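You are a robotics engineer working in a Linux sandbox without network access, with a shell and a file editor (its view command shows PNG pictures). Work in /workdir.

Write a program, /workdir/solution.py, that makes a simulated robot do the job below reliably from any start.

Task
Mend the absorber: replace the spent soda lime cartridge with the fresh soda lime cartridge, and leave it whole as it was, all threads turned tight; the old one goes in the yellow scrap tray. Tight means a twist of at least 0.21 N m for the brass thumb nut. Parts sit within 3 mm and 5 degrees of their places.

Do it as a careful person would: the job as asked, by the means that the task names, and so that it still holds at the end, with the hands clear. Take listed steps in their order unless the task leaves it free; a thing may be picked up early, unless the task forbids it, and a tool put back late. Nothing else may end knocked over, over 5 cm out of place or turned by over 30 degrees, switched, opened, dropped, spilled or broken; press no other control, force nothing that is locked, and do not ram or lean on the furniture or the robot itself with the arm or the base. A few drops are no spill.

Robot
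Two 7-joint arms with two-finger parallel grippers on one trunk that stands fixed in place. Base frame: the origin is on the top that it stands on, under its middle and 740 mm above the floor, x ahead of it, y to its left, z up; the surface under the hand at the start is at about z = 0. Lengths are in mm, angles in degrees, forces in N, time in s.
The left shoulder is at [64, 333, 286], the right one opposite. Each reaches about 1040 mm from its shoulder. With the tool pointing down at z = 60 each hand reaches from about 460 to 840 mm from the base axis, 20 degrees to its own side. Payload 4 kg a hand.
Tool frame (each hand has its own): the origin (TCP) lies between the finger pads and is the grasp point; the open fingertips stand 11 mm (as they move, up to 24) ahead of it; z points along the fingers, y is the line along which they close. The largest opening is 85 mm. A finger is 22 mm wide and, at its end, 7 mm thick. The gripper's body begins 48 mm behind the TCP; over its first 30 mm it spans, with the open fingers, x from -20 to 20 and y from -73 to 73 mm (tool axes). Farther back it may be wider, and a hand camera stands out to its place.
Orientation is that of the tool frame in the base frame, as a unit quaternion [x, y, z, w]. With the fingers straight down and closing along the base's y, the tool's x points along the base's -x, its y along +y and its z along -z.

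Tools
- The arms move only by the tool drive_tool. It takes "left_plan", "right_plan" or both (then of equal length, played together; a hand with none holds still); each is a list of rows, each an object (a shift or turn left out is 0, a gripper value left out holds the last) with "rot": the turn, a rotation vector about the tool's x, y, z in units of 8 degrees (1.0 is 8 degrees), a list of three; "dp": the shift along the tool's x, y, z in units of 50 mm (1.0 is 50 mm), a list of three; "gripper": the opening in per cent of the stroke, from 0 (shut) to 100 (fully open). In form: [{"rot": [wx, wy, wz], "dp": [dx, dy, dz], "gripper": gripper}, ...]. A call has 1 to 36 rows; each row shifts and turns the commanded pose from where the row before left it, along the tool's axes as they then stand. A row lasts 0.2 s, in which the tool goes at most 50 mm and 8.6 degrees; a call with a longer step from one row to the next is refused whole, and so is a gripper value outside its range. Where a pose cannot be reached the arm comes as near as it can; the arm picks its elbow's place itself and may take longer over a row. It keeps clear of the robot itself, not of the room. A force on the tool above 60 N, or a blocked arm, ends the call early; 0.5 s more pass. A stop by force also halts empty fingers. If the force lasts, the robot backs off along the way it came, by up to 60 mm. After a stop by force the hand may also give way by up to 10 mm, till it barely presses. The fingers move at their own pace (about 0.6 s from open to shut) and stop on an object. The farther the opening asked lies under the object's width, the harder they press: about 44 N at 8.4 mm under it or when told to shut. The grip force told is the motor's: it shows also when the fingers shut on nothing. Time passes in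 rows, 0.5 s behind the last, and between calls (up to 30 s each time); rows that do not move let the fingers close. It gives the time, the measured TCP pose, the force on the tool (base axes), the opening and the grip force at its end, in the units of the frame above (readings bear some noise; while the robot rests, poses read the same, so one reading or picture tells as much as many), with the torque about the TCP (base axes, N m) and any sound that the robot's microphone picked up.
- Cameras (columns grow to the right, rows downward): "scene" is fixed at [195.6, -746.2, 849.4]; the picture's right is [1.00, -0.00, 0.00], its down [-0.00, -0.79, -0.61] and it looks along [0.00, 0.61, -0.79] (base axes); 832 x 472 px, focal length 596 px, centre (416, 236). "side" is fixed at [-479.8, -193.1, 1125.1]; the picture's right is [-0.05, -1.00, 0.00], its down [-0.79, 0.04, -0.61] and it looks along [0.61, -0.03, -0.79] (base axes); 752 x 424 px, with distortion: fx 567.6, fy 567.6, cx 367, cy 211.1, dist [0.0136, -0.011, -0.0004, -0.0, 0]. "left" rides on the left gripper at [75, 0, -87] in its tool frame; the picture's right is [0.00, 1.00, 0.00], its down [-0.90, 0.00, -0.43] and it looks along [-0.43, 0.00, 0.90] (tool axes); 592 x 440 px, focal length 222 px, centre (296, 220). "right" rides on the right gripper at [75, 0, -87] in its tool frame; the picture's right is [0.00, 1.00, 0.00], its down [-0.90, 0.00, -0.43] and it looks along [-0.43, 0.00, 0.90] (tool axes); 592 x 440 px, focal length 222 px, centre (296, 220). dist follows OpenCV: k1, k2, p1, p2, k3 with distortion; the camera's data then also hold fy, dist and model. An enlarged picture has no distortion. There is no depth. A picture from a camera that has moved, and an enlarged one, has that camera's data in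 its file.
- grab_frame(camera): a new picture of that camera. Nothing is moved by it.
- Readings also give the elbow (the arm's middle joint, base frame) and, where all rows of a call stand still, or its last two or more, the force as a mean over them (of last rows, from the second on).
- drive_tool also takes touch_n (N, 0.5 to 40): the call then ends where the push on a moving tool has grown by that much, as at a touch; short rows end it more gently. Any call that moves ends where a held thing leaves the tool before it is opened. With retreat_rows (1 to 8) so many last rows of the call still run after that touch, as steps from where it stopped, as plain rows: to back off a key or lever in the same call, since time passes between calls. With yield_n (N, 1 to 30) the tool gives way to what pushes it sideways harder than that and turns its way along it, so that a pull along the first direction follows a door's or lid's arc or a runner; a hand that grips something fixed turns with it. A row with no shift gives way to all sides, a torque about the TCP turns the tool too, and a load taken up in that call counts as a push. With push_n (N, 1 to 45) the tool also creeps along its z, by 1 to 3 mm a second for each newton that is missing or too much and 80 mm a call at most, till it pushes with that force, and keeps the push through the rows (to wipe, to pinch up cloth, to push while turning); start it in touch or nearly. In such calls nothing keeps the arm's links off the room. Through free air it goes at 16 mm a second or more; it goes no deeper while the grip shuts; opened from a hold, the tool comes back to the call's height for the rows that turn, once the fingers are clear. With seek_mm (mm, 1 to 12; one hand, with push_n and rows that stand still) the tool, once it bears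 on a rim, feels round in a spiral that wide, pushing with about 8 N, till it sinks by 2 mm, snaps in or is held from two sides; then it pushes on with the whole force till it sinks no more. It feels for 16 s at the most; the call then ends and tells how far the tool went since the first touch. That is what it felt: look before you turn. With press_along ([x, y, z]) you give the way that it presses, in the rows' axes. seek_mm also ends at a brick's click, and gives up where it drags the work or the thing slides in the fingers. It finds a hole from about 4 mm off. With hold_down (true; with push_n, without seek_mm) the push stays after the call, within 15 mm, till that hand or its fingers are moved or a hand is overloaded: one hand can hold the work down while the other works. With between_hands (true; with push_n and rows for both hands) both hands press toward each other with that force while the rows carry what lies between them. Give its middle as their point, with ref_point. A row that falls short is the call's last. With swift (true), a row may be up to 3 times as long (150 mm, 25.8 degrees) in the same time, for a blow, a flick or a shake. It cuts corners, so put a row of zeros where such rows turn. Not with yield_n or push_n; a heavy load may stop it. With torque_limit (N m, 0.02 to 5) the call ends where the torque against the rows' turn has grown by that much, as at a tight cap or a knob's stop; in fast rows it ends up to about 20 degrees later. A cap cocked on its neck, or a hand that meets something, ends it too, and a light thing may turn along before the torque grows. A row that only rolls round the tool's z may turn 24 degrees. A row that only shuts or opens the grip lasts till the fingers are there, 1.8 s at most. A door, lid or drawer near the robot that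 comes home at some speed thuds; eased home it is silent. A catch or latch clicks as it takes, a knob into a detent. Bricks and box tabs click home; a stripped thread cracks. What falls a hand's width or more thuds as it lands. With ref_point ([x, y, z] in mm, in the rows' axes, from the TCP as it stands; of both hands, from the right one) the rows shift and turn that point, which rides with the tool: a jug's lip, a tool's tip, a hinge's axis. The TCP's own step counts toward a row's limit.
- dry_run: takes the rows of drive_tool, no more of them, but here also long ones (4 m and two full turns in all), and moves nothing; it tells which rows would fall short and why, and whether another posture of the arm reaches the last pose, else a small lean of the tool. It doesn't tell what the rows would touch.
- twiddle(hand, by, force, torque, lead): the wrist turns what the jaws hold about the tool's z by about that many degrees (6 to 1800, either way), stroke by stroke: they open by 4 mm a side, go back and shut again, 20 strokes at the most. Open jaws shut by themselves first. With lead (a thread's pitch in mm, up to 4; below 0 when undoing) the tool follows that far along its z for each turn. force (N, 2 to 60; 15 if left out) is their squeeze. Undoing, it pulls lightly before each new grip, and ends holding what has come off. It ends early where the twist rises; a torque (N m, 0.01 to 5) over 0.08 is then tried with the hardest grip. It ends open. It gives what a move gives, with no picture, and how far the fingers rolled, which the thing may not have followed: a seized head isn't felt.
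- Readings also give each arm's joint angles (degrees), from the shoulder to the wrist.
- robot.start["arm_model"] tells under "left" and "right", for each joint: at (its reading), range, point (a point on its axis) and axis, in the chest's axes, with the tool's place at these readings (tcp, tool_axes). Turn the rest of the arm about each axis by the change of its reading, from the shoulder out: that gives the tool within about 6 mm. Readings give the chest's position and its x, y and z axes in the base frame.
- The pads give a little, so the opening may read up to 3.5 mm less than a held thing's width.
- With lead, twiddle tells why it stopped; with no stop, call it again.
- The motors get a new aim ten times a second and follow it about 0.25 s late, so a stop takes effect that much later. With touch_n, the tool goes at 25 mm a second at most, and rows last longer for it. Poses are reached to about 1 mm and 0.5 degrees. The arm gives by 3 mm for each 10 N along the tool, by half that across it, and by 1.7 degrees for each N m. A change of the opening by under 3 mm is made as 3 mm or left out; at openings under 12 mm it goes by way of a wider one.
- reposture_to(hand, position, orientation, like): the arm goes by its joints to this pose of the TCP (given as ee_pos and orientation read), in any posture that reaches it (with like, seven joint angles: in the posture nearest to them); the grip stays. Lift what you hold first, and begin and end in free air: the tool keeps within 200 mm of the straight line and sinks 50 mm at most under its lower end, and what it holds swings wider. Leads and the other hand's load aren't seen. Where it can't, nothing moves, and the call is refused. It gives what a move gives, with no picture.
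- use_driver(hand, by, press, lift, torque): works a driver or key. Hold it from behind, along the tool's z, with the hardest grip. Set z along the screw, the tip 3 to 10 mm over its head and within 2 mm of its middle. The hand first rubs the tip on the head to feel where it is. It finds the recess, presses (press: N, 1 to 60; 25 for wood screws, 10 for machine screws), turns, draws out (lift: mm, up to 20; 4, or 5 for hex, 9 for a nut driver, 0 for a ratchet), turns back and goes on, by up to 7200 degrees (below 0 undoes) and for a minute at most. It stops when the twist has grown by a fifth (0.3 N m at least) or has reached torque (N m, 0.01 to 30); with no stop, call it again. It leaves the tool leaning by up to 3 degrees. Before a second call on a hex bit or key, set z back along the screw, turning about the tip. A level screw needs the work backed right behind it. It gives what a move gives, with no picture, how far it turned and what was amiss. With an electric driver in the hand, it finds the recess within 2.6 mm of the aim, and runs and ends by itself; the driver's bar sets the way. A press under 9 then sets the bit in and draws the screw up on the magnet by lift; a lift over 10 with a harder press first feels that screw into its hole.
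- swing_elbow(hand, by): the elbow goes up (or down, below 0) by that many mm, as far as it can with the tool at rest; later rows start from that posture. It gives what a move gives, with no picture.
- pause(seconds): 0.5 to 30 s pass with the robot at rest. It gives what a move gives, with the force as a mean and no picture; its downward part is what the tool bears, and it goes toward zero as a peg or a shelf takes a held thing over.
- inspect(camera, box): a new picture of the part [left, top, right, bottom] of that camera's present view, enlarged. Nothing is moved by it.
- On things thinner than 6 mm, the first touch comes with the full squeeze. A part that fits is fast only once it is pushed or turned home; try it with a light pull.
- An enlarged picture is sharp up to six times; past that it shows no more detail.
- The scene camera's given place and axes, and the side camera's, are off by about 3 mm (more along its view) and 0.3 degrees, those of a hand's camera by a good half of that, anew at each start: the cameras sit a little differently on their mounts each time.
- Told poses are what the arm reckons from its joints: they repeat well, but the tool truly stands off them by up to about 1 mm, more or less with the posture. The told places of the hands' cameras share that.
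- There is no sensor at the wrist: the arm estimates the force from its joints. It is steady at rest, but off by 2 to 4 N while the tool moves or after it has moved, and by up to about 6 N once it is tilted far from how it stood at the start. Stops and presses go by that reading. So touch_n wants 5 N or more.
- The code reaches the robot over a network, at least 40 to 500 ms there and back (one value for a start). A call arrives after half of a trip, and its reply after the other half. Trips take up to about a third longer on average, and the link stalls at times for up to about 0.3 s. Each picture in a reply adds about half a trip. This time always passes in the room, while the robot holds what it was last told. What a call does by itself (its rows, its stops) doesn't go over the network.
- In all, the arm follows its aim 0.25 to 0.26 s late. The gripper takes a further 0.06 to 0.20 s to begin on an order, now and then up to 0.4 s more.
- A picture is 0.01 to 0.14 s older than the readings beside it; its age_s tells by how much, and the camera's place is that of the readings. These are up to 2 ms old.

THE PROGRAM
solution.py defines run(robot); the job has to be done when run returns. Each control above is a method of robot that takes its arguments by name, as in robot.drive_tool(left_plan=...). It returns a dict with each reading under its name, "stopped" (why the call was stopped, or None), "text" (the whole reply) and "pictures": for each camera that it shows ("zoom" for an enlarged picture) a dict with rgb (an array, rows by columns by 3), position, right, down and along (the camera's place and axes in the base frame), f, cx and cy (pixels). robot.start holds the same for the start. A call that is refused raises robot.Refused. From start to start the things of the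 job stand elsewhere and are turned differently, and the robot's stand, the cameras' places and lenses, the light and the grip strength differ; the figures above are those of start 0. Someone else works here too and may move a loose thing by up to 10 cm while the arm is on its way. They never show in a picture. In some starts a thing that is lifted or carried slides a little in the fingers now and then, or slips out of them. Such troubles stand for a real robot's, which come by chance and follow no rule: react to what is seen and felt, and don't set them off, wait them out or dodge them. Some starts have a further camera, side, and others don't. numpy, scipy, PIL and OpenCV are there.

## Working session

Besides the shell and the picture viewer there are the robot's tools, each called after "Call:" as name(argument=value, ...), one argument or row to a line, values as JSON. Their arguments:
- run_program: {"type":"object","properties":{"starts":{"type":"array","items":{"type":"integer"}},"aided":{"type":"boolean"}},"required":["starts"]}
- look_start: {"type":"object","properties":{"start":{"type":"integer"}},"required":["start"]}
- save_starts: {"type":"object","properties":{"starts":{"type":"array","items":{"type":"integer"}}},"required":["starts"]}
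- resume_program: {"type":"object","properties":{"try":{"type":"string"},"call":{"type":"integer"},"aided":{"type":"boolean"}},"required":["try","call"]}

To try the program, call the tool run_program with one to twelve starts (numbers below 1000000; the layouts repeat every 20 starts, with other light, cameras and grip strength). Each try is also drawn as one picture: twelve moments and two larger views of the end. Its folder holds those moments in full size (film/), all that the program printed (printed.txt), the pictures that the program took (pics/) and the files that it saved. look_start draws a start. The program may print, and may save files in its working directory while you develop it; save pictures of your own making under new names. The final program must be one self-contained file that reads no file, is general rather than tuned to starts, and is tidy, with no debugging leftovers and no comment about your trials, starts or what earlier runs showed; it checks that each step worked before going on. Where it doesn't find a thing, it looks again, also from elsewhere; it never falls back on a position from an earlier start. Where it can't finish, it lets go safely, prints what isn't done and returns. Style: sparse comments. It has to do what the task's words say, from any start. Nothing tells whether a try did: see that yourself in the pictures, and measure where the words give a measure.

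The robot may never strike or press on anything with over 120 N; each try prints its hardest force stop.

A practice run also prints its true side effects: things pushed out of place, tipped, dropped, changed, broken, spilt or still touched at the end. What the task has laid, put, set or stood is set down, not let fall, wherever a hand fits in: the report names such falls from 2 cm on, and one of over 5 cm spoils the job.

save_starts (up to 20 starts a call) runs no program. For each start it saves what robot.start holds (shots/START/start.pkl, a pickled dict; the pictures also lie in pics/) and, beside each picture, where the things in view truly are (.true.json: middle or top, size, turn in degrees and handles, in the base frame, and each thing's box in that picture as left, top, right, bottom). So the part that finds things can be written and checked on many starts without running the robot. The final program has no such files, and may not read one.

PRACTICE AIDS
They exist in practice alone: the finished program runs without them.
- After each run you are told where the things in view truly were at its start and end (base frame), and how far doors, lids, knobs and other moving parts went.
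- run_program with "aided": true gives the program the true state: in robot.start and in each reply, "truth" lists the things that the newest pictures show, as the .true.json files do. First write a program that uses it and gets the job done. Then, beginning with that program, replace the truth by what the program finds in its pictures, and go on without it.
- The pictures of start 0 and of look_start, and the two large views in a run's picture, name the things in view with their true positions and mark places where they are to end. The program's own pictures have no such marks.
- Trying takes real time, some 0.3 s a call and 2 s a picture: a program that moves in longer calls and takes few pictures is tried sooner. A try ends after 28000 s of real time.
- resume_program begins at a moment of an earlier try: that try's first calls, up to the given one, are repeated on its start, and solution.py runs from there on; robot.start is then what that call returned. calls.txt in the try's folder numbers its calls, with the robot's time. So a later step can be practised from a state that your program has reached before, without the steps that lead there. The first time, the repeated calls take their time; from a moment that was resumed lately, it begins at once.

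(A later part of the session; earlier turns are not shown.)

```bash
cd /workdir && ls && wc -l src/*.py && cat src/a_head.py src/b_model.py
```

```text
build.sh
ed.py
fake.py
fall.sh
fp.py
lg.sh
lgo.sh
log.txt
marg.py
mont.py
old
ortho.py
ov.py
pics
pk.py
rec.py
reg.py
reg2.py
runs
shots
solution.py
src
src_011
src_013
st.py
start0
sv.py
t1.py
t2.py
t33.py
t_ik.py
t_plan.py
tcal.py
tcal2.py
tip.py
tip2.py
tri.py
troute.py
ts.py
ts2.py
v
variants.txt
vt.py
xbase.py
   66 src/a_head.py
  176 src/b_model.py
  218 src/c_vision.py
  368 src/d_arm.py
  777 src/e_job.py
   69 src/z_debug.py
   21 src/z_inject.py
 1695 total
"""Replace the absorber's soda lime cartridge. Lengths in mm, angles in degrees, base frame."""
from itertools import product

import cv2
import numpy as np
from scipy.sparse.csgraph import dijkstra
from scipy.spatial.transform import Rotation

UP = np.array([0.0, 0.0, 1.0])
FULL_OPENING, HALF_PAD = 85.0, 11.0

# On the absorber: where the foot of each part sits, where a loose nut rests, and the studs.
DECK_Z, RING_Z, LID_Z, NUT_Z, THREAD_Z, STUD_Z = 30.0, 90.0, 102.0, 114.0, 120.0, 134.0
STUD_OFFSET, PITCH = 54.0, 1.0
TRAY_FLOOR_Z = 4.0
TABLE_EDGE = 330.0  # from the absorber, which is screwed down, on the side away from its valves


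class Setback(Exception):
    """A step went wrong and may be tried again."""


class Trouble(Exception):
    """The job cannot go on."""


def wrap(angle, period=360.0):
    return (angle + period / 2) % period - period / 2


def heading(v):
    v = np.asarray(v, float)
    return np.degrees(np.arctan2(v[..., 1], v[..., 0]))


def flat(angle):
    a = np.radians(angle)
    return np.stack([np.cos(a), np.sin(a), np.zeros_like(a)], -1)


def length(v):
    return np.sqrt(np.einsum('...i,...i', v, v))


def unit(v):
    return v / np.maximum(length(v), 1e-9)[..., None]


def turn(vector):
    return Rotation.from_rotvec(vector, degrees=True).as_matrix()


def at_height(point, z):
    return np.array([point[0], point[1], z], float)


def apart(a, b):
    """The level distance between points."""
    return length(np.asarray(a)[..., :2] - np.asarray(b)[..., :2])


def disc(centre, radius, step):
    """Level grid points round a centre."""
    ticks = step * np.arange(-(radius // step), radius // step + 1)
    grid = np.stack(np.meshgrid(ticks, ticks, [0.0]), -1).reshape(-1, 3)
    return centre + grid[length(grid) <= radius]


# ---------------------------------------------------------------- the things of the job

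class Model:
    """A rigid shape of upright drums and blocks, with samples of its sharp edges.

    A drum or bore is (x, y, radius, bottom, top), a block (x, y, half length, half width, bottom,
    top). An edge sample is its place and the normals of its two faces.
    """

    def __init__(self, drums=(), blocks=(), bores=(), spacing=2.0):
        self.drums, self.blocks, self.bores = drums, blocks, bores
        edges = []
        for sense, rounds in ((1, drums), (-1, bores)):
            for x, y, radius, bottom, top in rounds:
                out = flat(np.linspace(0, 360, int(2 * np.pi * max(radius, 8) / spacing), endpoint=False))
                for z, sign in ((top, 1), (bottom, -1)):
                    edges.append(np.stack(np.broadcast_arrays((x, y, z) + radius * out, sense * out, sign * UP), 1))
        for x, y, long, wide, bottom, top in blocks:
            for angle, out, half in ((0, long, wide), (90, wide, long), (180, long, wide), (270, wide, long)):
                along = np.linspace(-half, half, int(2 * half / spacing) + 3)[1:-1, None] * flat(angle + 90)
                for z, sign in ((top, 1), (bottom, -1)):
                    points = (x, y, z) + out * flat(angle) + along
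                    edges.append(np.stack(np.broadcast_arrays(points, flat(angle), sign * UP), 1))
        edges = np.concatenate(edges)
        self.edges = edges[self.distance(edges[:, 0] + 0.5 * edges[:, 1]) > 0.2]
        self.radius, self.height = length(edges[:, 0, :2]).max(), edges[:, 0, 2].max()
        above = self.edges[:, :1] + np.arange(1, 100, 3)[:, None] * UP
        tops = self.edges[(self.edges[:, 2, 2] > 0) & (self.distance(above).min(1) > -0.2)]
        self.tops = tops[::len(tops) // 50 + 1]

    def distance(self, points):
        """From the solid; below zero inside it."""
        beyond = [np.stack([apart(points, (x, y)) - radius, np.abs(points[..., 2] - (top + bottom) / 2) - (top - bottom) / 2], -1)
                  for x, y, radius, bottom, top in self.drums]
        beyond += [np.abs(points - (x, y, (top + bottom) / 2)) - (long, wide, (top - bottom) / 2)
                   for x, y, long, wide, bottom, top in self.blocks]
        gaps = [length(np.maximum(q, 0)) + np.minimum(q.max(-1), 0) for q in beyond]
        holes = [radius - apart(points, (x, y)) for x, y, radius, _, _ in self.bores]
        return np.max([np.min(gaps, 0)] + holes, 0)

    def outline(self, eye):
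        """Places and directions of the edges that show from an eye in the model's frame."""
        points, walls, ends = self.edges[:, 0], self.edges[:, 1], self.edges[:, 2]
        sight = unit(eye - points)
        facing = np.maximum((sight * walls).sum(1), (sight * ends).sum(1)) > 0.05
        points, ways = [points[facing]], [np.cross(UP, walls[facing])]
        for x, y, radius, bottom, top in self.drums:
            away = apart(eye, (x, y))
            heights = np.arange(bottom + 2, top - 1, 3.0)[:, None] * UP
            for sign in (-1, 1) if away > 1.3 * radius else ():
                angle = heading(eye[:2] - (x, y)) + sign * np.degrees(np.arccos(radius / away))
                points.append((x, y, 0) + radius * flat(angle) + heights)
                ways.append(UP + 0 * heights)
        points, ways = np.concatenate(points), np.concatenate(ways)
        toward = points[:, None] + unit(eye - points)[:, None] * np.r_[1.5:12:1.5, 12:160:4][:, None]
        shown = self.distance(toward).min(1) > -0.2
        return points[shown], ways[shown]

    def top_view(self, axes):
        """A few places and directions of the edges that show from above when it is turned so."""
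        if axes[2, 2] > 0.8:
            return self.tops[:, 0], np.cross(UP, self.tops[:, 1])
        points, ways = self.outline(1000 * axes[2])
        return points[::len(points) // 50 + 1], ways[::len(points) // 50 + 1]


class Thing:
    """A model with its colour and the place where it was last seen or put.

    tint is its colour less the table's, as seen on a circle patch = (radius, height); period is
    the turn after which it looks the same, 0 for a round thing.
    """

    def __init__(self, name, model, tint=None, patch=(0, 0), period=0):
        self.name, self.model, self.tint, self.patch, self.period = name, model, tint, patch, period
        self.foot, self.axes = None, np.eye(3)

    @property
    def yaw(self):
        return heading(self.axes[:, 0])

    @property
    def lean(self):
        return np.degrees(np.arccos(np.clip(self.axes[2, 2], -1, 1)))

    @property
    def fallen(self):
        return self.lean > 3

    @property
    def rims(self):
        return self.foot + self.model.edges[:, 0] @ self.axes.T

    @property
    def top(self):
        return self.rims[:, 2].max()

    @property
    def middle(self):
        return self.foot + self.model.height / 2 * self.axes[:, 2]

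    @property
    def base(self):
        """The point under its middle that is level with its lowest."""
        return at_height(self.middle, self.rims[:, 2].min())

    def adopt(self, found, least):
        """Takes the best (score, foot, axes) for its place, if that scores more than the least."""
        score, foot, axes = max(found, key=lambda result: result[0])
        if score > least:
            self.foot, self.axes = foot, axes
        return score > least

    def turns(self, step=5, lean=0):
        ways = range(0, 360, 90 if self.period else 15) if lean % 180 else [0]
        return [turn(lean * flat(way)) @ turn(yaw * UP) for way in ways for yaw in range(0, max(self.period, 1), step)]

    def tinted_points(self, axes):
        """From its foot, the points that show its colour when it is turned so."""
        radius, height = self.patch
        if axes[2, 2] < 0.7:
            height = min(height, self.model.height / 2)
        return (radius * flat(np.arange(0, 360, 30)) + height * UP) @ axes.T

    def distance(self, points):
        return self.model.distance((points - self.foot) @ self.axes)


class Part(Thing):
    """A thing to be handled.

    hold is the TCP's height over its foot and girth its diameter there; the fingers open by play more
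    than its width between them and are asked for pinch less. push is the force that seats it.
    """

    def __init__(self, name, model, tint, patch, hold, girth, pinch, play, push, most_lean=180, period=0):
        super().__init__(name, model, tint, patch, period)
        self.hold, self.girth, self.pinch, self.play = hold, girth, pinch, play
        self.push, self.most_lean, self.width = push, most_lean, girth

    @property
    def squeeze(self):
        return self.width - self.pinch

    @property
    def spread(self):
        return min(self.width + self.play, FULL_OPENING)


SIDES = (-1, 1)
BRASS, BLUE, PURPLE, YELLOW, GREY = (0.2, 1.05), (-0.6, -0.9), (0.28, -0.62), (0.11, 1.0), (-0.06, -0.19)

NUT = Model([(0, 0, 13.35, 4.8, 15), (0, 0, 8, 0, 4.8)], bores=[(0, 0, 3.25, 0, 15)], spacing=0.8)
LID = Model([(0, 0, 29, 0, 12), (0, 0, 11.5, 12, 28.5)], [(0, 0, 67, 13, 0, 12)],
            [(side * STUD_OFFSET, 0, 4.1, 0, 12) for side in SIDES])
RING = Model([(0, 0, 28.1, 0, 12)], bores=[(0, 0, 21.3, 0, 12)])
FRESH = Model([(0, 0, 28.1, 0, 60), (0, 0, 19, 60, 68)])
SPENT = Model([(0, 0, 28.1, 0, 9), (0, 0, 28.1, 9, 53), (0, 0, 28.1, 53, 60), (0, 0, 17, 60, 68)])
TRAY = Model(blocks=[(0, 0, 70, 55, 0, 30)], spacing=4.0)
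SHEET = Model(blocks=[(0, 0, 210, 153, -1, 0)], spacing=12.0)
SHEET_STAND = Model(blocks=[(0, 0, 214, 157, -140, 4)], spacing=50.0)
SHEET_SLOPE, SHEET_MIDDLE_Z = 60.0, 132.5

# The absorber's x runs along the clamp and its y toward the valves.
CLAMP = [(0, 0, 29, LID_Z, NUT_Z)] + [(side * STUD_OFFSET, 0, 13.35, NUT_Z + 4.8, NUT_Z + 15) for side in SIDES]
BAR, DECK = (0, 0, 67, 13, LID_Z, NUT_Z), (0, 29.5, 94, 78.5, 0, DECK_Z)
ABSORBER_TOP = Model(CLAMP, [BAR])
ABSORBER = Model(CLAMP + [(-60, 82, 20.5, DECK_Z, 40), (0, 82, 18, DECK_Z, 47), (60, 82, 20.5, DECK_Z, 40)],
                 [BAR, DECK], spacing=4.0)
ABSORBER_BODY = Model([(side * STUD_OFFSET, 0, 3, 0, STUD_Z) for side in SIDES] + [(0, 0, 35, 0, 38)]
                      + [(x, 82, 21, 0, 60) for x in (-60, 0, 60)],
                      [DECK, (0, 29.5, 117, 12, 0, 8)] + [(side * 60, 115, 10, 18, 0, 28) for side in SIDES], spacing=50.0)
NEXT_BENCH = Model(blocks=[(0, 745, 800, 300, 0, 280)], spacing=500.0)
TRUNK = Model([(0, 0, 52, 0, 80)], [(-20, 0, 92, 32, 64, 120)], spacing=50.0)
```

```bash
cd /workdir && cat src/d_arm.py
```

```text
# ---------------------------------------------------------------- arms
# A pose is (x, y, z, yaw, tilt): yaw is the heading of the camera's side of the hand, and tilt
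# swings the fingers toward that side about their closing line, which stays level.

UPPER_ARM, FOREARM, WRIST_TO_TCP = 421.0, 314.0, 310.0
ROLL_RANGE, ELBOW_SWAY, LEG_ROLL = 152.0, 22.0, 70.0
OUT_OF_REACH = -1000.0


def rod(a, b, radius):
    """The distance function of a round-ended rod."""
    a, b = np.asarray(a, float), np.asarray(b, float)

    def distance(points):
        t = np.clip((points - a) @ (b - a) / ((b - a) @ (b - a)), 0, 1)
        return length(points - a - t[..., None] * (b - a)) - radius
    return distance


BODY = [TRUNK.distance, rod((0, 0, 110), (-175, 0, 750), 26), rod((-160, -50, 900), (-160, 50, 900), 110)]


def tool_axes(poses):
    ahead, tilt = flat(poses[..., 3]), np.radians(poses[..., 4])[..., None]
    x = ahead * np.cos(tilt) + UP * np.sin(tilt)
    z = ahead * np.sin(tilt) - UP * np.cos(tilt)
    return np.stack([x, np.cross(z, x), z], -1)


def righting_tilt(axes, axis):
    """The tilt at which a tool, now with these axes, would bring the axis of its load upright."""
    up = axis @ axes
    return np.degrees(np.arctan2(up[..., 0], -up[..., 2]))


def pose_of(point, yaw, tilt=0.0):
    return np.array([point[0], point[1], point[2], yaw, tilt], float)


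def raised(pose, by):
    return pose + np.array([0, 0, by, 0, 0])


def line(a, b, step=30.0, spin=7.5):
    """Poses from a (left out) to b."""
    d = b - a
    count = int(np.ceil(max(length(d[:3]) / step, np.hypot(d[3], d[4]) / spin, 1e-6)))
    return a + d * np.arange(1, count + 1)[:, None] / count


def fingertip(opening):
    """How far the fingers reach ahead of the TCP."""
    return np.sqrt(57.15 ** 2 - (opening / 2 - 5) ** 2) - 32.7


def hand_spheres(opening):
    """The hand as rows of (x, y, z, radius) in the tool frame."""
    half, tip = opening / 2, fingertip(opening)
    spheres = [(0, 0, -100, 42), (-28, 0, -85, 22), (88, 0, -88, 22), (55, 0, -102, 12), (0, 0, -310, 62)]
    spheres += [(0, 0, z, 40) for z in range(-135, -280, -35)]
    spheres += [(62, y, -147, 25) for y in (-30, 0, 30)] + [(0, y, -70, 23) for y in (-40, -15, 15, 40)]
    for side in SIDES:
        spheres += [(x, side * (half + 4), tip - back, 5) for x in (-6, 6) for back in (5, 14, 23, 32)]
        for t in np.linspace(0, 1, 4):
            y, z = (half + 12) * (1 - t) + 60 * t, (tip - 42) * (1 - t) - 70 * t
            spheres += [(x, side * y, z, 12) for x in (-6, 6)]
    return np.array(spheres, float)


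class Link:
    """The robot and its newest readings."""

    def __init__(self, robot):
        self.robot, self.reading = robot, dict(robot.start)

    def call(self, name, **arguments):
        try:
            reply = getattr(self.robot, name)(**arguments)
        except self.robot.Refused as refusal:
            raise Setback(f'{name} was refused: {refusal}')
        self.reading.update(reply)
        return reply


class Camera:
    """A camera; a hand's rides with its arm, and its place on the mount can be corrected."""

    def __init__(self, link, name, arm=None):
        self.link, self.name, self.arm = link, name, arm
        self.start = View(link.robot.start['pictures'][name])
        self.origin, self.axes = self.mount()
        self.shift, self.table = np.zeros(3), None

    def mount(self):
        return (self.arm.position, self.arm.axes) if self.arm else (np.zeros(3), np.eye(3))

    def look(self, point=None, span=0.0):
        """A picture of so many mm round the point, or of the whole view."""
        origin, axes = self.mount()
        size = np.array(self.start.colour.shape[1::-1], float)
        middle, half = size / 2, size / 2 - 2
        if point is not None:
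            then = self.origin + self.axes @ axes.T @ (point - origin)
            half = half * np.clip(span * self.start.f / self.start.range(then) / half[1], 1 / 6, 1)
            middle = np.clip(self.start.project(then), half + 1, size - half - 1)
        box = np.r_[middle - half, middle + half].tolist()
        picture = self.link.call('inspect', camera=self.name, box=box)['pictures']['zoom']
        screens = hand_spheres(self.arm.opening) if self.arm else np.zeros((0, 4))
        screens = screens[screens[:, 2] > -80]
        return View(picture, axes @ self.shift, self.table, np.c_[origin + screens[:, :3] @ axes.T, screens[:, 3]])


class Arm:
    def __init__(self, link, side):
        self.link, self.side = link, side
        model = link.reading['arm_model'][side]
        self.shoulder = link.reading['chest position'] + at_height(model['point'][0], model['point'][1][2])
        self.roll_sign = np.sign(model['axis'][6][2])
        self.outward = 90.0 * np.sign(self.shoulder[1])
        self.camera = Camera(link, side, self)
        self.rest = pose_of(at_height(self.shoulder + 300 * flat(self.outward), 400), self.outward)
        self.rest[3] += np.clip(self.roll(self.pose), -130, 130)
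        self.load = None
        self.anchor()

    def read(self, name):
        return np.asarray(self.link.reading[f'{self.side}_{name}'], float)

    @property
    def position(self):
        return self.read('ee_pos')

    @property
    def axes(self):
        return Rotation.from_quat(self.read('orientation')).as_matrix()

    @property
    def opening(self):
        return float(self.read('gripper_width'))

    @property
    def pose(self):
        """The measured pose, its yaw counted the way that the wrist is wound."""
        axes = self.axes
        yaw = heading(axes[:, 1]) + 90
        tilt = np.degrees(np.arctan2(axes[:, 2] @ flat(yaw), -axes[2, 2]))
        wound = self.bearing(self.position) + self.roll_sign * self.read('joint angles')[6]
        return pose_of(self.position, wound + wrap(yaw - wound), tilt)

    def holds(self, part):
        return abs(self.opening - part.width) < 4.5 and self.read('grip_force') > 4

    def bearing(self, points):
        return heading(points[..., :3] - self.shoulder)

    def roll(self, poses):
        return poses[..., 3] - self.bearing(poses)

    def poses_at(self, point, yaws, tilt=0.0):
        """Poses at the point, their yaws brought into the wrist's range."""
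        bearing = self.bearing(point)
        return np.array([pose_of(point, bearing + wrap(yaw - bearing), tilt) for yaw in yaws])

    def take_up(self, part):
        """Makes the part its load; the pads have turned it square to them."""
        middle, axis, closing = part.middle, part.axes[:, 2], self.axes[:, 1]
        skew = wrap(np.degrees(np.arcsin(np.clip(axis @ closing, -1, 1))), 90)
        part.axes = turn(skew * unit(np.cross(closing, axis))) @ part.axes
        part.foot = part.foot + middle - part.middle
        self.load = part

    def load_poses(self, point, yaws, tilt):
        """Poses that rest the load on the point."""
        poses = self.poses_at(point, yaws, tilt)
        turned = tool_axes(poses) @ self.axes.T
        poses[:, :2] -= (turned @ (self.load.middle - self.position))[:, :2]
        poses[:, 2] -= ((self.load.rims - self.position) @ turned[0, 2]).min()
        return poses

    # Planning

    def posture(self, poses):
        """The wrist, the elbow (on top and swayed either way), and the play left in the joints."""
        axes = tool_axes(poses)
        wrist = poses[:, :3] - WRIST_TO_TCP * axes[:, :, 2]
        span, along = length(wrist - self.shoulder), unit(wrist - self.shoulder)
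        sideways = unit(np.cross(UP, along))
        near = (UPPER_ARM ** 2 - FOREARM ** 2 + span ** 2) / (2 * span)
        high = np.sqrt(np.maximum(UPPER_ARM ** 2 - near ** 2, 0))[:, None]
        outs = [np.cross(along, sideways) * np.cos(a) + sideways * np.sin(a) for a in np.radians([0, -ELBOW_SWAY, ELBOW_SWAY])]
        elbows = [self.shoulder + along * near[:, None] + high * out for out in outs]
        forearm = unit(wrist - elbows[0])
        hinge = np.cross(forearm, axes[:, :, 2])
        bend = np.degrees(np.arctan2(length(hinge), (forearm * axes[:, :, 2]).sum(1)))
        roll = np.degrees(np.arctan2((hinge * axes[:, :, 0]).sum(1), -(hinge * axes[:, :, 1]).sum(1)))
        roll = self.roll(poses) + wrap(roll - self.roll(poses))
        play = np.min([span - 275, 712 - span, 2 * (bend - 22), 2 * (106 - bend), 2 * (ROLL_RANGE - np.abs(roll)),
                       100 * ((unit(hinge) * sideways).sum(1) - 0.4)], 0)
        return wrist, elbows, play

    def shapes(self, pose):
        (wrist,), elbows, _ = self.posture(pose[None])
        outer = self.shoulder + 55 * flat(self.bearing(wrist) + self.outward)
        return [rod(at_height(self.shoulder, 0), self.shoulder, 50), rod(self.shoulder, outer, 50),
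                rod(outer, elbows[0][0], 55), rod(elbows[0][0], wrist, 58), rod(wrist, pose[:3], 75)]

    def margins(self, poses, spheres, shapes):
        """For each pose, the least gap between the arm and the shapes, and the play left in the joints."""
        wrist, elbows, play = self.posture(poses)
        hand = poses[:, None, :3] + np.einsum('nij,mj->nmi', tool_axes(poses), spheres[:, :3])
        t = np.linspace(0.25, 1, 4)[:, None]
        links = [end + t * (elbow[:, None] - end) for elbow in elbows for end in (wrist[:, None], self.shoulder)]
        centres = np.concatenate([hand] + links, 1)
        radii = np.r_[spheres[:, 3], np.full(4 * len(links), 55.0)]
        gap = (rod(at_height(self.shoulder, 0), self.shoulder, 55)(hand) - spheres[:, 3]).min(1)
        for shape in shapes:
            gap = np.minimum(gap, (shape(centres) - radii).min(1))
        return np.c_[gap, play]

    def clearance(self, poses, spheres, shapes):
        gap, play = self.margins(poses, spheres, shapes).T
        return np.where(play > 0, gap, OUT_OF_REACH)

    def polar(self, poses):
        """Poses as (bearing, radius, z, roll, tilt) round the arm's own foot."""
        return np.stack([self.bearing(poses), apart(poses, self.shoulder), poses[..., 2], self.roll(poses), poses[..., 4]], -1)

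    def cartesian(self, polar):
        bearing, radius, z, roll, tilt = polar.T
        return np.c_[(self.shoulder + radius[:, None] * flat(bearing))[:, :2], z, bearing + roll, tilt]

    def arc(self, a, b, step):
        """Poses from polar a (left out) to polar b, about a step apart."""
        d = b - a
        far = max(np.hypot(np.radians(d[0]) * max(a[1], b[1]), length(d[1:3])), 4.5 * np.hypot(d[0] + d[3], d[4]))
        return self.cartesian(a + d * np.linspace(0, 1, int(far // step) + 2)[1:, None])

    def route(self, start, goal, spheres, shapes, floor):
        """The legs of a short clear way that rises to the floor before it goes across. None if there is none."""
        ends = self.margins(np.array([start, goal]), spheres, shapes)
        if ends[1, 0] < 0:
            return None
        needed = np.minimum((15, -8), ends.min(0) - 2)
        a, b = self.polar(start), self.polar(goal)
        columns = [[end + (0, 0, by, 0, 0) for by in np.r_[0, (floor - end[2]) % 25 + np.arange(0, 300, 25)]] for end in (a, b)]
        chance = np.random.default_rng(0).uniform
        vias = a + chance(-0.25, 1.25, (150, 5)).clip(0, 1) * (b - a) + chance(-1, 1, (150, 5)) * (10, 0, 0, 40, 0)
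        vias[:, 1:3] = chance((300, max(floor, 140)), (680, 430), (150, 2))
        nodes = np.vstack(columns + [vias])
        column = np.repeat([0, 1, 2], [len(columns[0]), len(columns[1]), len(vias)])
        usable = (self.margins(self.cartesian(nodes), spheres, shapes) >= needed).all(1)
        low = np.maximum(floor - np.minimum(nodes[:, 2], nodes[:, 2, None]), 0) * (column != column[:, None])
        cost = (30 + length((nodes[:, None] - nodes) * (8, 1, 1, 2, 3))) * (1 + low / 4)
        cost[~usable], cost[:, ~usable] = np.inf, np.inf
        checked, last = set(), len(columns[0])
        while len(checked) < 300:
            total, before = dijkstra(cost, indices=0, return_predecessors=True)
            if np.isinf(total[last]):
                break
            path = [last]
            while path[0]:
                path.insert(0, before[path[0]])
            edges = list(zip(path, path[1:]))
            if checked.issuperset(edges):
                poses = np.vstack([self.arc(nodes[i], nodes[j], 35) for i, j in edges])
                rolled = np.cumsum(np.abs(np.diff(self.roll(np.vstack([start, poses])))))
                return np.split(poses, np.flatnonzero(np.diff(rolled // LEG_ROLL)) + 1)
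            for i, j in set(edges) - checked:
                checked.add((i, j))
                if (self.margins(self.arc(nodes[i], nodes[j], 12), spheres, shapes) < needed).any():
                    cost[i, j] = np.inf
                    cost[i] += 100
                    cost[:, j] += 100
        return None

    # Moving. The rows are steps from the commanded pose, which is tracked as the aim.

    def anchor(self):
        self.aim, self.aim_axes = self.position, self.axes

    def rows_through(self, poses):
        rows = []
        for point, axes in zip(poses[:, :3], tool_axes(poses)):
            shift = self.aim_axes.T @ (point - self.aim)
            spin = Rotation.from_matrix(self.aim_axes.T @ axes).as_rotvec(degrees=True)
            count = int(np.ceil(max(length(shift) / 49, length(spin) / 8.5, 1e-6)))
            for k in range(count):
                step = turn(spin * k / count).T @ shift
                rows.append({'dp': (step / count / 50).tolist(), 'rot': (spin / count / 8).tolist()})
            self.aim, self.aim_axes = point.copy(), axes
        return rows

    def roll_rows(self, by, rise=0.0):
        """Rows that add to the yaw of the upright tool."""
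        count = int(np.ceil(abs(by) / 13.5))
        self.aim, self.aim_axes = self.aim - rise * self.aim_axes[:, 2], self.aim_axes @ turn(-by * UP)
        return [{'rot': [0, 0, float(-by / count / 8)], 'dp': [0, 0, float(-rise / count / 50)]}] * count

    @staticmethod
    def grip_row(opening):
        return {'gripper': float(min(100 * opening / FULL_OPENING, 100))}

    def drive(self, rows, **guards):
        """One call of the robot; the load's place goes along with the tool."""
        origin, axes = self.position, self.axes
        stopped = self.link.call('drive_tool', **{f'{self.side}_plan': rows}, **guards)['stopped']
        if self.load:
            moved = self.axes @ axes.T
            self.load.foot, self.load.axes = self.position + moved @ (self.load.foot - origin), moved @ self.load.axes
        return stopped

    def play(self, rows, tied=False, **guards):
        """Runs the rows and returns why they were stopped, or None. Tied to fixed work, the tool stands off its aim."""
        for first in range(0, len(rows), 36):
            stopped = self.drive(rows[first:first + 36], **guards)
            if stopped:
                self.anchor()
                return stopped
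        miss = self.position - self.aim
        twist = Rotation.from_matrix(self.aim_axes.T @ self.axes).as_rotvec(degrees=True)
        if 'push_n' in guards or (not tied and (length(miss) > 4 or length(twist) > 3)):
            self.anchor()
        elif not tied:
            self.aim, self.aim_axes = self.aim + 0.25 * miss, self.aim_axes @ turn(0.25 * twist)
        return None

    def grip(self, opening):
        self.play([self.grip_row(opening)], tied=True)

    def slide(self, goal, step=15.0, **guards):
        """A straight move. A touch leaves the aim on its line, as far along as the tool got."""
        start = pose_of(self.aim, *self.pose[3:])
        stopped = self.play(self.rows_through(line(start, goal, step)), **guards)
        if stopped and "row's line" in stopped:
            way = unit(goal[:3] - start[:3])
            self.aim = start[:3] + way * ((self.position - start[:3]) @ way)
        return stopped

    def settle(self, goal, within=0.5):
        """Nudges the tool until it stands at the goal."""
        for _ in range(4):
            miss = self.pose - goal
            if length(miss[:2]) <= within and abs(miss[2]) <= 2 * within and np.abs(miss[3:]).max() < within:
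                return
            self.aim = (self.aim + self.position) / 2
            self.slide(goal)
        if length(self.position - goal[:3]) > 5:
            raise Setback('the arm fell short')

    def lift_elbow(self):
        """Rolling the hand sways the elbow; this puts it back on top."""
        top = self.posture(self.pose[None])[1][0][0]
        if length(top - self.read('elbow')) > 60:
            self.link.call('swing_elbow', hand=self.side, by=float(top[2] - self.read('elbow')[2] + 10))
            self.anchor()

    def travel(self, legs, opening=None):
        for leg in legs:
            self.lift_elbow()
            rows = self.rows_through(leg)
            if opening is not None:
                rows[0].update(self.grip_row(opening))
            stopped = self.play(rows)
            if stopped or length(self.position - leg[-1, :3]) > 12 or np.abs(self.pose - leg[-1])[3:].max() > 6:
                raise Setback(stopped or 'the arm fell short')
        self.lift_elbow()
```

```bash
cd /workdir && sed -n 1,400p src/e_job.py
```

```text
# ---------------------------------------------------------------- the job

CLEARLY_SEEN, SEEN, GLIMPSED = 0.55, 0.45, 0.3
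GOOD_GAP, LEAST_GAP = 12.0, 1.0
TRAVEL_Z = 85.0                  # nothing passes lower over the table
LOOKOUT_Z = 330.0                # clears the leaflet wherever it stands
TILTS = (0, -12, 12, -24, 24, -34, 34, 46)
STROKE = 200.0
LOOSE_GAP = 0.45                 # one nut run fully down alone would tip the lid
TIGHT_TORQUES = (0.36,) * 6 + (0.32,) * 3 + (0.28,) * 3


class Place:
    """Where a part stands: on the 'table', in the 'tray' or in its 'seat' on the absorber.

    lead is the height over which the seat guides it, hover the height at which it is clear.
    """

    def __init__(self, kind, foot, yaw=0.0, lead=0.0):
        self.kind, self.foot, self.yaw, self.lead = kind, foot, yaw, lead
        self.hover = {'table': 25, 'tray': 45, 'seat': STUD_Z + 12 - foot[2]}[kind]


class Job:
    def __init__(self, robot):
        self.link = Link(robot)
        self.arms = [Arm(self.link, side) for side in ('left', 'right')]
        self.scene = Camera(self.link, 'scene')
        self.main = self.arm = None
        self.surveys, self.blocked = [], []
        self.absorber = Thing('absorber', ABSORBER, period=360)
        self.next_bench = Thing('next bench and what stands on it', NEXT_BENCH)
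        self.leaflet = Thing('leaflet', SHEET, GREY, (110, 0), period=360)
        self.tray = Thing('scrap tray', TRAY, YELLOW, (48, 20), period=180)
        self.spent = Part('spent cartridge', SPENT, PURPLE, (10, 68), 52, 56, 9, 20, 20)
        self.fresh = Part('fresh cartridge', FRESH, GREY, (15, 68), 52, 56, 9, 20, 20)
        self.ring = Part('seal ring', RING, BLUE, (24.5, 12), 22.5, 56, 4, 16, 10, most_lean=45)
        self.lid = Part('clamp lid', LID, GREY, (21, 12), 38.5, 24, 10, 20, 12, most_lean=23, period=180)
        self.nuts = [Part('thumb nut', NUT, BRASS, (9, 15), 27, 27.3, 7.3, 16.7, 10) for _ in SIDES]
        self.lid_place = Thing('place kept for the lid', LID)
        self.loose = [self.tray, self.spent, self.fresh, self.ring, self.lid] + self.nuts

    # Getting about

    def shapes(self, arm, without=()):
        """What the arm must keep clear of; the working arm will have made way."""
        other, = (a for a in self.arms if a is not arm)
        things = [self.absorber, self.leaflet, self.next_bench] + self.loose
        things = [t for t in things if t.foot is not None and t not in without]
        return BODY + other.shapes(other.rest if other is self.arm else other.pose) + [t.distance for t in things]

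    def spheres(self, arm, opening):
        """The hand and what it holds."""
        if arm.load is None:
            return hand_spheres(opening)
        points = arm.load.foot + arm.load.model.edges[::len(arm.load.model.edges) // 50, 0] @ arm.load.axes.T
        return np.vstack([hand_spheres(arm.opening), np.c_[(points - arm.position) @ arm.axes, np.full(len(points), 3)]])

    def way(self, arm, goal, opening=None):
        load = arm.load
        floor = 0 if apart(arm.position, goal) < 30 else TRAVEL_Z + (load.hold if load else 24)
        if self.leaflet.foot is None:
            floor = min(goal[2], LOOKOUT_Z)
        return arm.route(arm.pose, goal, self.spheres(arm, opening or arm.opening), self.shapes(arm, [load]), floor)

    def go(self, goal, opening=None, arm=None):
        """Takes the working arm to the pose by a clear way."""
        arm = arm or self.arm
        legs = self.way(arm, goal, opening)
        if legs is None:
            raise Setback('there is no clear way')
        arm.travel(legs, opening)

    def use(self, arm):
        """Makes this the working arm and puts the other to rest."""
        other, = (a for a in self.arms if a is not arm)
        if apart(other.position, other.rest) > 20:
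            self.go(other.rest, arm=other)
        self.arm = arm

    def open_poses(self, point, heights, tilts=(0, -20, 20, -35, 35), least=1):
        """Clear poses of the working arm over the point, at the first height and tilt that has enough."""
        arm = self.arm
        for tilt in tilts:
            for z in heights:
                poses = arm.poses_at(at_height(point, z), arm.bearing(point) + np.arange(-120, 121, 20), tilt)
                poses = poses[arm.clearance(poses, hand_spheres(FULL_OPENING), self.shapes(arm)) > 15]
                if len(poses) >= least:
                    return poses
        return np.zeros((0, 5))

    def three_sides(self, points, heights, **options):
        """Three poses, rolled far apart, over the first of the points that has room for them."""
        arm = self.arm
        for point in points:
            poses = self.open_poses(point, heights, least=6, **options)
            if len(poses):
                poses = poses[[0, len(poses) // 2, -1]]
                return poses if arm.roll(arm.pose) < arm.roll(poses[1]) else poses[::-1]
        raise Setback('there is no room to look from three sides')

    # Finding things

    def purple_places(self):
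        """Rough places of the spent cartridge: from the first pictures, then with the arms out of the way."""
        def places(views):
            spots = [(*view.purple_spot(), view) for view in views]
            for pixel, area, view in sorted(spots, key=lambda spot: -spot[1]):
                if area > 10:
                    point = view.on_level(pixel, 62)
                    yield at_height(point, 0) + 20 * flat(heading(point - view.eye))

        yield from places([View(picture) for picture in self.link.robot.start['pictures'].values()])
        for arm in self.arms:
            self.use(arm)
            yield from places([self.scene.look()])
            for pose in self.open_poses(arm.shoulder + 450 * flat(-arm.outward / 2), [350])[::6]:
                self.go(pose)
                yield from places([arm.camera.look()])

    def find_absorber(self):
        absorber = self.absorber
        for rough in self.purple_places():
            arm = max(self.arms, key=lambda a: apart(a.shoulder, rough))
            if apart(arm.shoulder, rough) > 700 or rough[0] < 0:
                continue
            self.use(arm)
            poses = self.open_poses(rough, [LOOKOUT_Z])
            for pose in poses[np.argsort(np.abs(arm.roll(poses)))][::5]:
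                self.go(pose, FULL_OPENING)
                view = arm.camera.look()
                score, foot, axes = search([view], absorber, disc(rough, 60, 4), absorber.turns(4), 4)
                if score > SEEN:
                    absorber.foot, absorber.axes, absorber.model = foot, axes, ABSORBER_BODY
                    self.main = arm
                    self.note_table(arm.camera, view)
                    self.surveys.append(view)
                    self.seat_parts()
                    return
        raise Trouble('the absorber was not found')

    def note_table(self, camera, view):
        """Takes the table's colour, as this camera sees it, from round the absorber."""
        around = disc(self.absorber.foot, 260, 15)
        chroma = view.usual_chroma(around[self.absorber.distance(around) > 20])
        if camera.table is None:
            camera.table = chroma
        view.table = camera.table

    def seat(self, part):
        absorber = self.absorber
        if part in self.nuts:
            stud = absorber.foot + SIDES[self.nuts.index(part)] * STUD_OFFSET * absorber.axes[:, 0]
            return Place('seat', at_height(stud, THREAD_Z), absorber.yaw, STUD_Z - THREAD_Z)
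        z, lead = {self.ring: (RING_Z, 8), self.lid: (LID_Z, STUD_Z - LID_Z)}.get(part, (DECK_Z, 8))
        return Place('seat', at_height(absorber.foot, z), absorber.yaw, lead)

    def seat_parts(self):
        self.next_bench.foot, self.next_bench.axes = self.absorber.foot, self.absorber.axes
        for part in [self.spent, self.ring, self.lid] + self.nuts:
            part.foot, part.axes = self.seat(part).foot, self.absorber.axes
        for nut in self.nuts:
            nut.foot[2] = NUT_Z

    def calibrate(self):
        """Views of the clamp from three sides give both its place and the camera's on its mount."""
        arm, absorber = self.main, self.absorber
        views, mounts = [], []
        for pose in self.three_sides([absorber.foot], [200, 240, 280], tilts=[0]):
            self.go(pose)
            self.surveys.append(arm.camera.look())
            views.append(arm.camera.look(at_height(absorber.foot, NUT_Z), 80))
            mounts.append(arm.axes)
        score, absorber.foot, absorber.axes, shift = locate_clamp(views, mounts, absorber.foot, absorber.axes)
        if score < SEEN:
            raise Setback('the clamp was not seen from three sides')
        arm.camera.shift = arm.camera.shift + shift
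        self.seat_parts()

    def find_leaflet(self):
        """The leaflet stands behind the valves; if it shows from nowhere, the hands keep out of that space."""
        absorber, leaflet = self.absorber, self.leaflet
        slope = turn((SHEET_SLOPE, 0, 0))
        middles = absorber.foot + disc(np.array([0, 290, SHEET_MIDDLE_Z]), 230, 9) @ absorber.axes.T
        turns = [absorber.axes @ turn(yaw * UP) @ slope for yaw in range(-36, 37, 3)]
        stands = np.linspace(absorber.foot + 250 * absorber.axes[:, 1], absorber.foot, 4)
        found = search(self.surveys, leaflet, middles, turns, 9)
        for pose in self.three_sides(stands, [400, 350]):
            if found[0] > CLEARLY_SEEN:
                break
            self.go(pose)
            self.surveys.append(self.arm.camera.look())
            found = search(self.surveys, leaflet, middles, turns, 9)
        if not leaflet.adopt([found], GLIMPSED):
            leaflet.foot = absorber.foot + absorber.axes @ (0, 215, SHEET_MIDDLE_Z)
            leaflet.axes = absorber.axes @ slope
        leaflet.model = SHEET_STAND

    def ground(self, points, thing):
        """The points let down to what the thing could stand on: the table, the deck or the tray's floor."""
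        points = points * (1, 1, 0)
        points[self.absorber.distance(points + (DECK_Z - 1) * UP) < 0, 2] = DECK_Z
        if self.tray.foot is not None and thing is not self.tray:
            points[self.tray.distance(points + 10 * UP) < 0, 2] = TRAY_FLOOR_Z
        return points

    def spot(self, thing, views, wrong=()):
        """Searches whole pictures for the thing, away from the wrong places."""
        model, step = thing.model, 5 if thing is self.tray else 3
        astray = thing.foot is not None and thing is not self.tray
        feet = self.ground(disc(self.absorber.foot, 520, step), thing)
        if astray:
            feet = np.vstack([feet] + [disc(self.absorber.foot + z * UP, 70, step) for z in range(60, 136, 15)])
        taken = [t.distance for t in [TRUNK, self.leaflet] + self.nuts if t is not thing]
        taken += [rod(point - 40 * UP, point + 40 * UP, 5) for point in wrong]
        feet = feet[np.min([shape(feet + 8 * UP) for shape in taken], 0) > 10]
        found = [search(views, thing, feet, thing.turns(), step)]
        if astray and thing.most_lean > 90:
            lying = thing.turns(lean=90)[:12]
            found.append(search(views, thing, feet + model.radius * UP, lying, step, model.height / 2))
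        return thing.adopt(found, SEEN if thing is self.tray and len(views) == 1 else GLIMPSED)

    def look_past_load(self, *window):
        view, load = self.arm.camera.look(*window), self.arm.load
        if load:
            middles = load.foot + np.outer((0.25, 0.75), load.model.height * load.axes[:, 2])
            view.screens = np.vstack([view.screens, np.c_[middles, np.full(2, load.model.radius + 3)]])
        return view

    def sight(self, thing):
        """A close look for the thing near its last place."""
        model = thing.model
        view = self.look_past_load(thing.foot + 0.7 * model.height * thing.axes[:, 2], model.radius + 22)
        on_absorber = thing.base[2] > DECK_Z - 5
        feet = disc(thing.foot, 6 if on_absorber else 30, 2)
        turns = [thing.axes] if thing.fallen else thing.turns()
        return thing.adopt([search([view], thing, feet, turns, 2, rise=3 * on_absorber)], SEEN)

    def study(self, part):
        """Looks at the part from three sides, to tell how it lies."""
        self.use(self.main)
        model, middle, views = part.model, part.middle, []
        stands = np.linspace(middle, self.absorber.foot, 4)
        for pose in self.three_sides(stands, middle[2] + np.array([130, 170, 220])):
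            self.go(pose, FULL_OPENING)
            views.append(self.arm.camera.look(middle, model.radius + 35))
        step, found = min(model.radius / 5, 4), []
        guesses = np.vstack([disc(middle + z * step * UP, 7 * step, step) for z in np.arange(-7.5, 8, 1.5)])
        guesses = guesses[guesses[:, 2] > 0]
        for lean in np.arange(0, part.most_lean + 1, 22.5):
            turns, hinges = part.turns(8, lean), 10 * np.eye(3)
            _, part.foot, part.axes = search(views, part, guesses, turns, step, model.height / 2, rise=step, hinges=hinges)
            found.append(self.rested(views, part))
        part.foot, part.axes = middle - model.height / 2 * UP, np.eye(3)
        twins = [nut for nut in self.nuts if part in self.nuts and nut is not part]
        return part.adopt(found, SEEN) and all(length(nut.middle - part.middle) > 10 for nut in twins)

    def rested(self, views, part):
        """Fits the part once more, level and on the ground where it nearly is so."""
        level = abs(wrap(part.lean, 180)) < 7
        if level:
            part.axes = turn(part.yaw * UP) @ turn((180 * (part.lean > 90), 0, 0))
        gap = part.base - self.ground(part.base[None], part)[0]
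        foot, rise = (part.foot - gap, 0) if length(gap) < 6 else (part.foot, 2)
        score, part.foot, part.axes = refine(views, part, foot, part.axes, 2, rise, () if level else 4 * np.eye(3))
        sunk = np.mean((self.ground(part.rims, part) - part.rims)[:, 2] > 5) > 0.1
        return 0 if sunk else score + 0.04 * level, part.foot, part.axes

    def lookouts(self, point):
        """Pictures from above the point, from all round the absorber, and of the whole scene."""
        arm = self.arm
        around = [self.absorber.foot + 170 * flat(self.absorber.yaw + angle) for angle in (180, 270, 0)]
        for stand in [point] + around:
            poses = self.open_poses(stand, [200, 260, 320])
            for pose in poses[np.argsort(np.abs(arm.roll(poses) - arm.roll(arm.pose)))][::8]:
                try:
                    self.go(pose, None if arm.load else FULL_OPENING)
                except Setback:
                    continue
                yield self.look_past_load()
        view = self.scene.look(self.absorber.foot, 350)
        self.note_table(self.scene, view)
        if view.table is not None:
            yield view

    def hunt(self, thing):
        if not self.arm.load:
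            self.use(self.main)
        views, wrong = [], []
        for view in self.lookouts(self.absorber.foot if thing.foot is None else thing.foot):
            views.append(view)
            for batch in (views[-1:], views[-3:]):
                if self.spot(thing, batch, wrong):
                    guess = thing.middle
                    if thing is self.tray or self.study(thing):
                        return
                    wrong.append(guess)
        raise Trouble(f'the {thing.name} was not found')

    def survey(self):
        self.attempt(self.find_absorber)
        self.attempt(self.calibrate)
        self.attempt(self.find_leaflet)
        other, = (a for a in self.arms if a is not self.main)
        self.note_table(other.camera, other.camera.start)
        for thing in (self.tray, self.fresh):
            if not self.spot(thing, self.surveys):
                self.attempt(self.hunt, thing)
        place = self.next_move(self.lid, None)[0]
        self.lid_place.foot, self.lid_place.axes = place.foot, turn(place.yaw * UP)

    # Choosing grips and places

    def gaps(self, arm, part, base, poses):
        """The least gap on the way down to each pose that holds the part over this base."""
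        beneath = [t for t in self.loose if t.foot is not None and t.foot[2] < base[2] - 2
                   and apart(t.foot, base) < t.model.radius]
        shapes, spheres = self.shapes(arm, beneath + [part]), hand_spheres(part.spread)
        top = STUD_Z + 12 if apart(base, self.absorber.foot) < STUD_OFFSET + 6 else TRAVEL_Z
        return np.min([arm.clearance(raised(poses, by), spheres, shapes) for by in (0, 20, 45, top - base[2])], 0)

    def grips(self, arm, part, foot, yaws, tilt):
        """Poses that hold the part standing at foot, and their gaps."""
        poses = arm.poses_at(foot + part.hold * UP, yaws, tilt)
        if part.hold > part.model.height:
            poses[:, :3] += min(abs(tilt) / 10, 2) * UP - 0.44 * (tilt - np.clip(tilt, -24, 24)) * flat(poses[:, 3])
        return poses, self.gaps(arm, part, foot, poses)

    def fallen_grip(self, part):
        """The arm and pose that take a fallen part: across its axis, leaning toward its top, or else by its ends."""
        axis, waist, options = part.axes[:, 2], part.hold - 18, []
        bite = min(part.girth / 5, waist - 1.5)
        holds = [(0, part.girth)] + ([(90, part.model.height)] if abs(axis[2]) < 0.3 else [])
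        for (askance, part.width), arm, tilt in product(holds, self.arms, TILTS):
            poses = arm.poses_at(part.foot + waist * axis, heading(axis) + np.arange(0, 360, 15), tilt)
            axes, tip = tool_axes(poses), fingertip(part.width)
            poses[:, :3] -= axes @ (-abs(axis[2]) * tilt / 6, 0, tip - bite)
            poses[:, 2] = np.maximum(poses[:, 2], part.base[2] + 3 + np.abs(axes[0, 2]) @ (HALF_PAD, 0, tip))
            gaps = self.gaps(arm, part, part.base, poses)
            skews = np.abs(np.degrees(np.arcsin(np.abs(axes[:, :, 1] @ axis).clip(0, 1))) - askance)
            righting = askance + (not askance) * righting_tilt(axes, axis)
            worth = (np.minimum(gaps, 15) - np.abs(righting - np.clip(righting, -24, 34)) / 2
                     - 0.7 * skews - abs(tilt) / 10 - 8 * (arm is not self.main))
            options += [(worth[i], part.width, arm, poses[i]) for i in np.flatnonzero((gaps > LEAST_GAP) & (skews < 23))]
        for _, part.width, arm, pose in sorted(options, key=lambda option: -option[0])[:8]:
            if self.way(arm, raised(pose, 50), part.spread):
                return arm, pose
        raise Trouble(f'there is no room to pick the {part.name} up')

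    def plan(self, part, source, target, least):
        """The (gap, arm, pose to take, pose to put) that best moves the part; None if no gap exceeds the least."""
        upright = 'seat' in (source.kind, target.kind) and part not in (self.spent, self.fresh)
        steps, period, options = np.arange(0, 360, 15), part.period or 15, []
        mismatch = np.where((steps[:, None] - steps) % period, np.inf, 8 * (steps % period > 0))
        for arm in [self.main] if target.kind == 'seat' or upright else self.arms:
            for tilt in (0,) if upright else TILTS:
                takes, take_gaps = self.grips(arm, part, source.foot, source.yaw + steps, tilt)
                if take_gaps.max() <= least:
                    continue
                puts, put_gaps = self.grips(arm, part, target.foot, target.yaw + steps, tilt)
                gaps = np.minimum(np.minimum(take_gaps[:, None], put_gaps), 25)
                first, second = arm.roll(takes)[:, None], arm.roll(puts)
                rolling = np.abs(first - arm.roll(arm.pose)) + np.abs(second - first) + np.abs(first) + np.abs(second)
                worth = (gaps + np.minimum(take_gaps[:, None] + put_gaps, 60) / 5 - mismatch
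                         - rolling / 80 - abs(tilt) / 6 - 8 * (arm is not self.main))
                i, j = np.unravel_index(worth.argmax(), worth.shape)
                if gaps[i, j] > least and np.isfinite(worth[i, j]):
                    options.append((worth[i, j], gaps[i, j], arm, takes[i], puts[j]))
        for _, gap, arm, take, put in sorted(options, key=lambda option: -option[0])[:3]:
            ends = raised(take, source.hover), raised(put, target.hover)
            if arm.route(*ends, hand_spheres(part.width), self.shapes(arm, [part]), TRAVEL_Z + part.hold):
                return gap, arm, take, put
        return None

    def free_places(self, part, near, count=30):
        """Bare places on the table that the main arm can reach, the handiest first."""
        arm, absorber = self.main, self.absorber
        shapes = self.shapes(arm, [part])
        spots = disc(absorber.foot, 420, 18)
        inside = (spots - absorber.foot) @ absorber.axes[:, 1] > part.model.radius + 40 - TABLE_EDGE
        inside &= (spots[:, 0] > -30) & (np.abs(apart(spots, arm.shoulder) - 490) < 230)
        spots = spots[inside & (self.leaflet.distance(spots) > 30)]
        reach = np.max([arm.clearance(np.c_[spots + part.hold * UP, arm.bearing(spots) + roll, 0 * spots[:, 0]],
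                                      hand_spheres(part.spread), shapes) for roll in range(-150, 151, 60)], 0)
        tall = [TRUNK.distance, self.leaflet.distance] + [a.shapes(a.rest)[0] for a in self.arms]
        leeway = np.min([shape(spots + 40 * UP) for shape in tall], 0)
        stretch = np.maximum(np.abs(apart(spots, arm.shoulder) - 470) - 110, 0)
        handy = np.minimum(reach, 25) + 0.3 * np.minimum(leeway, 130) - 0.1 * apart(spots, near) - 0.15 * stretch
        rim, options = part.model.tops[::3, 0], []
        bulk = np.vstack([rim, rim * (1, 1, 0), rim[::3] * (0.4, 0.4, 0)])
        shapes += tall + [rod(foot, foot + UP, 30) for foot in self.blocked]
        shapes += [self.lid_place.distance] if part in self.nuts and self.lid.foot[2] > DECK_Z else []
        for axes in part.turns(45):
            points = spots[:, None] + bulk @ (absorber.axes @ axes).T
            room = np.min([shape(points).min(1) for shape in shapes], 0)
            bare = np.any([view.tinted(points * (1, 1, 0), (0, 0)) for view in self.surveys], 0).mean(1)
            worth = handy + np.minimum(room, 45) + 60 * bare
            options += [(worth[i], Place('table', spots[i], heading(absorber.axes @ axes[:, 0])))
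```

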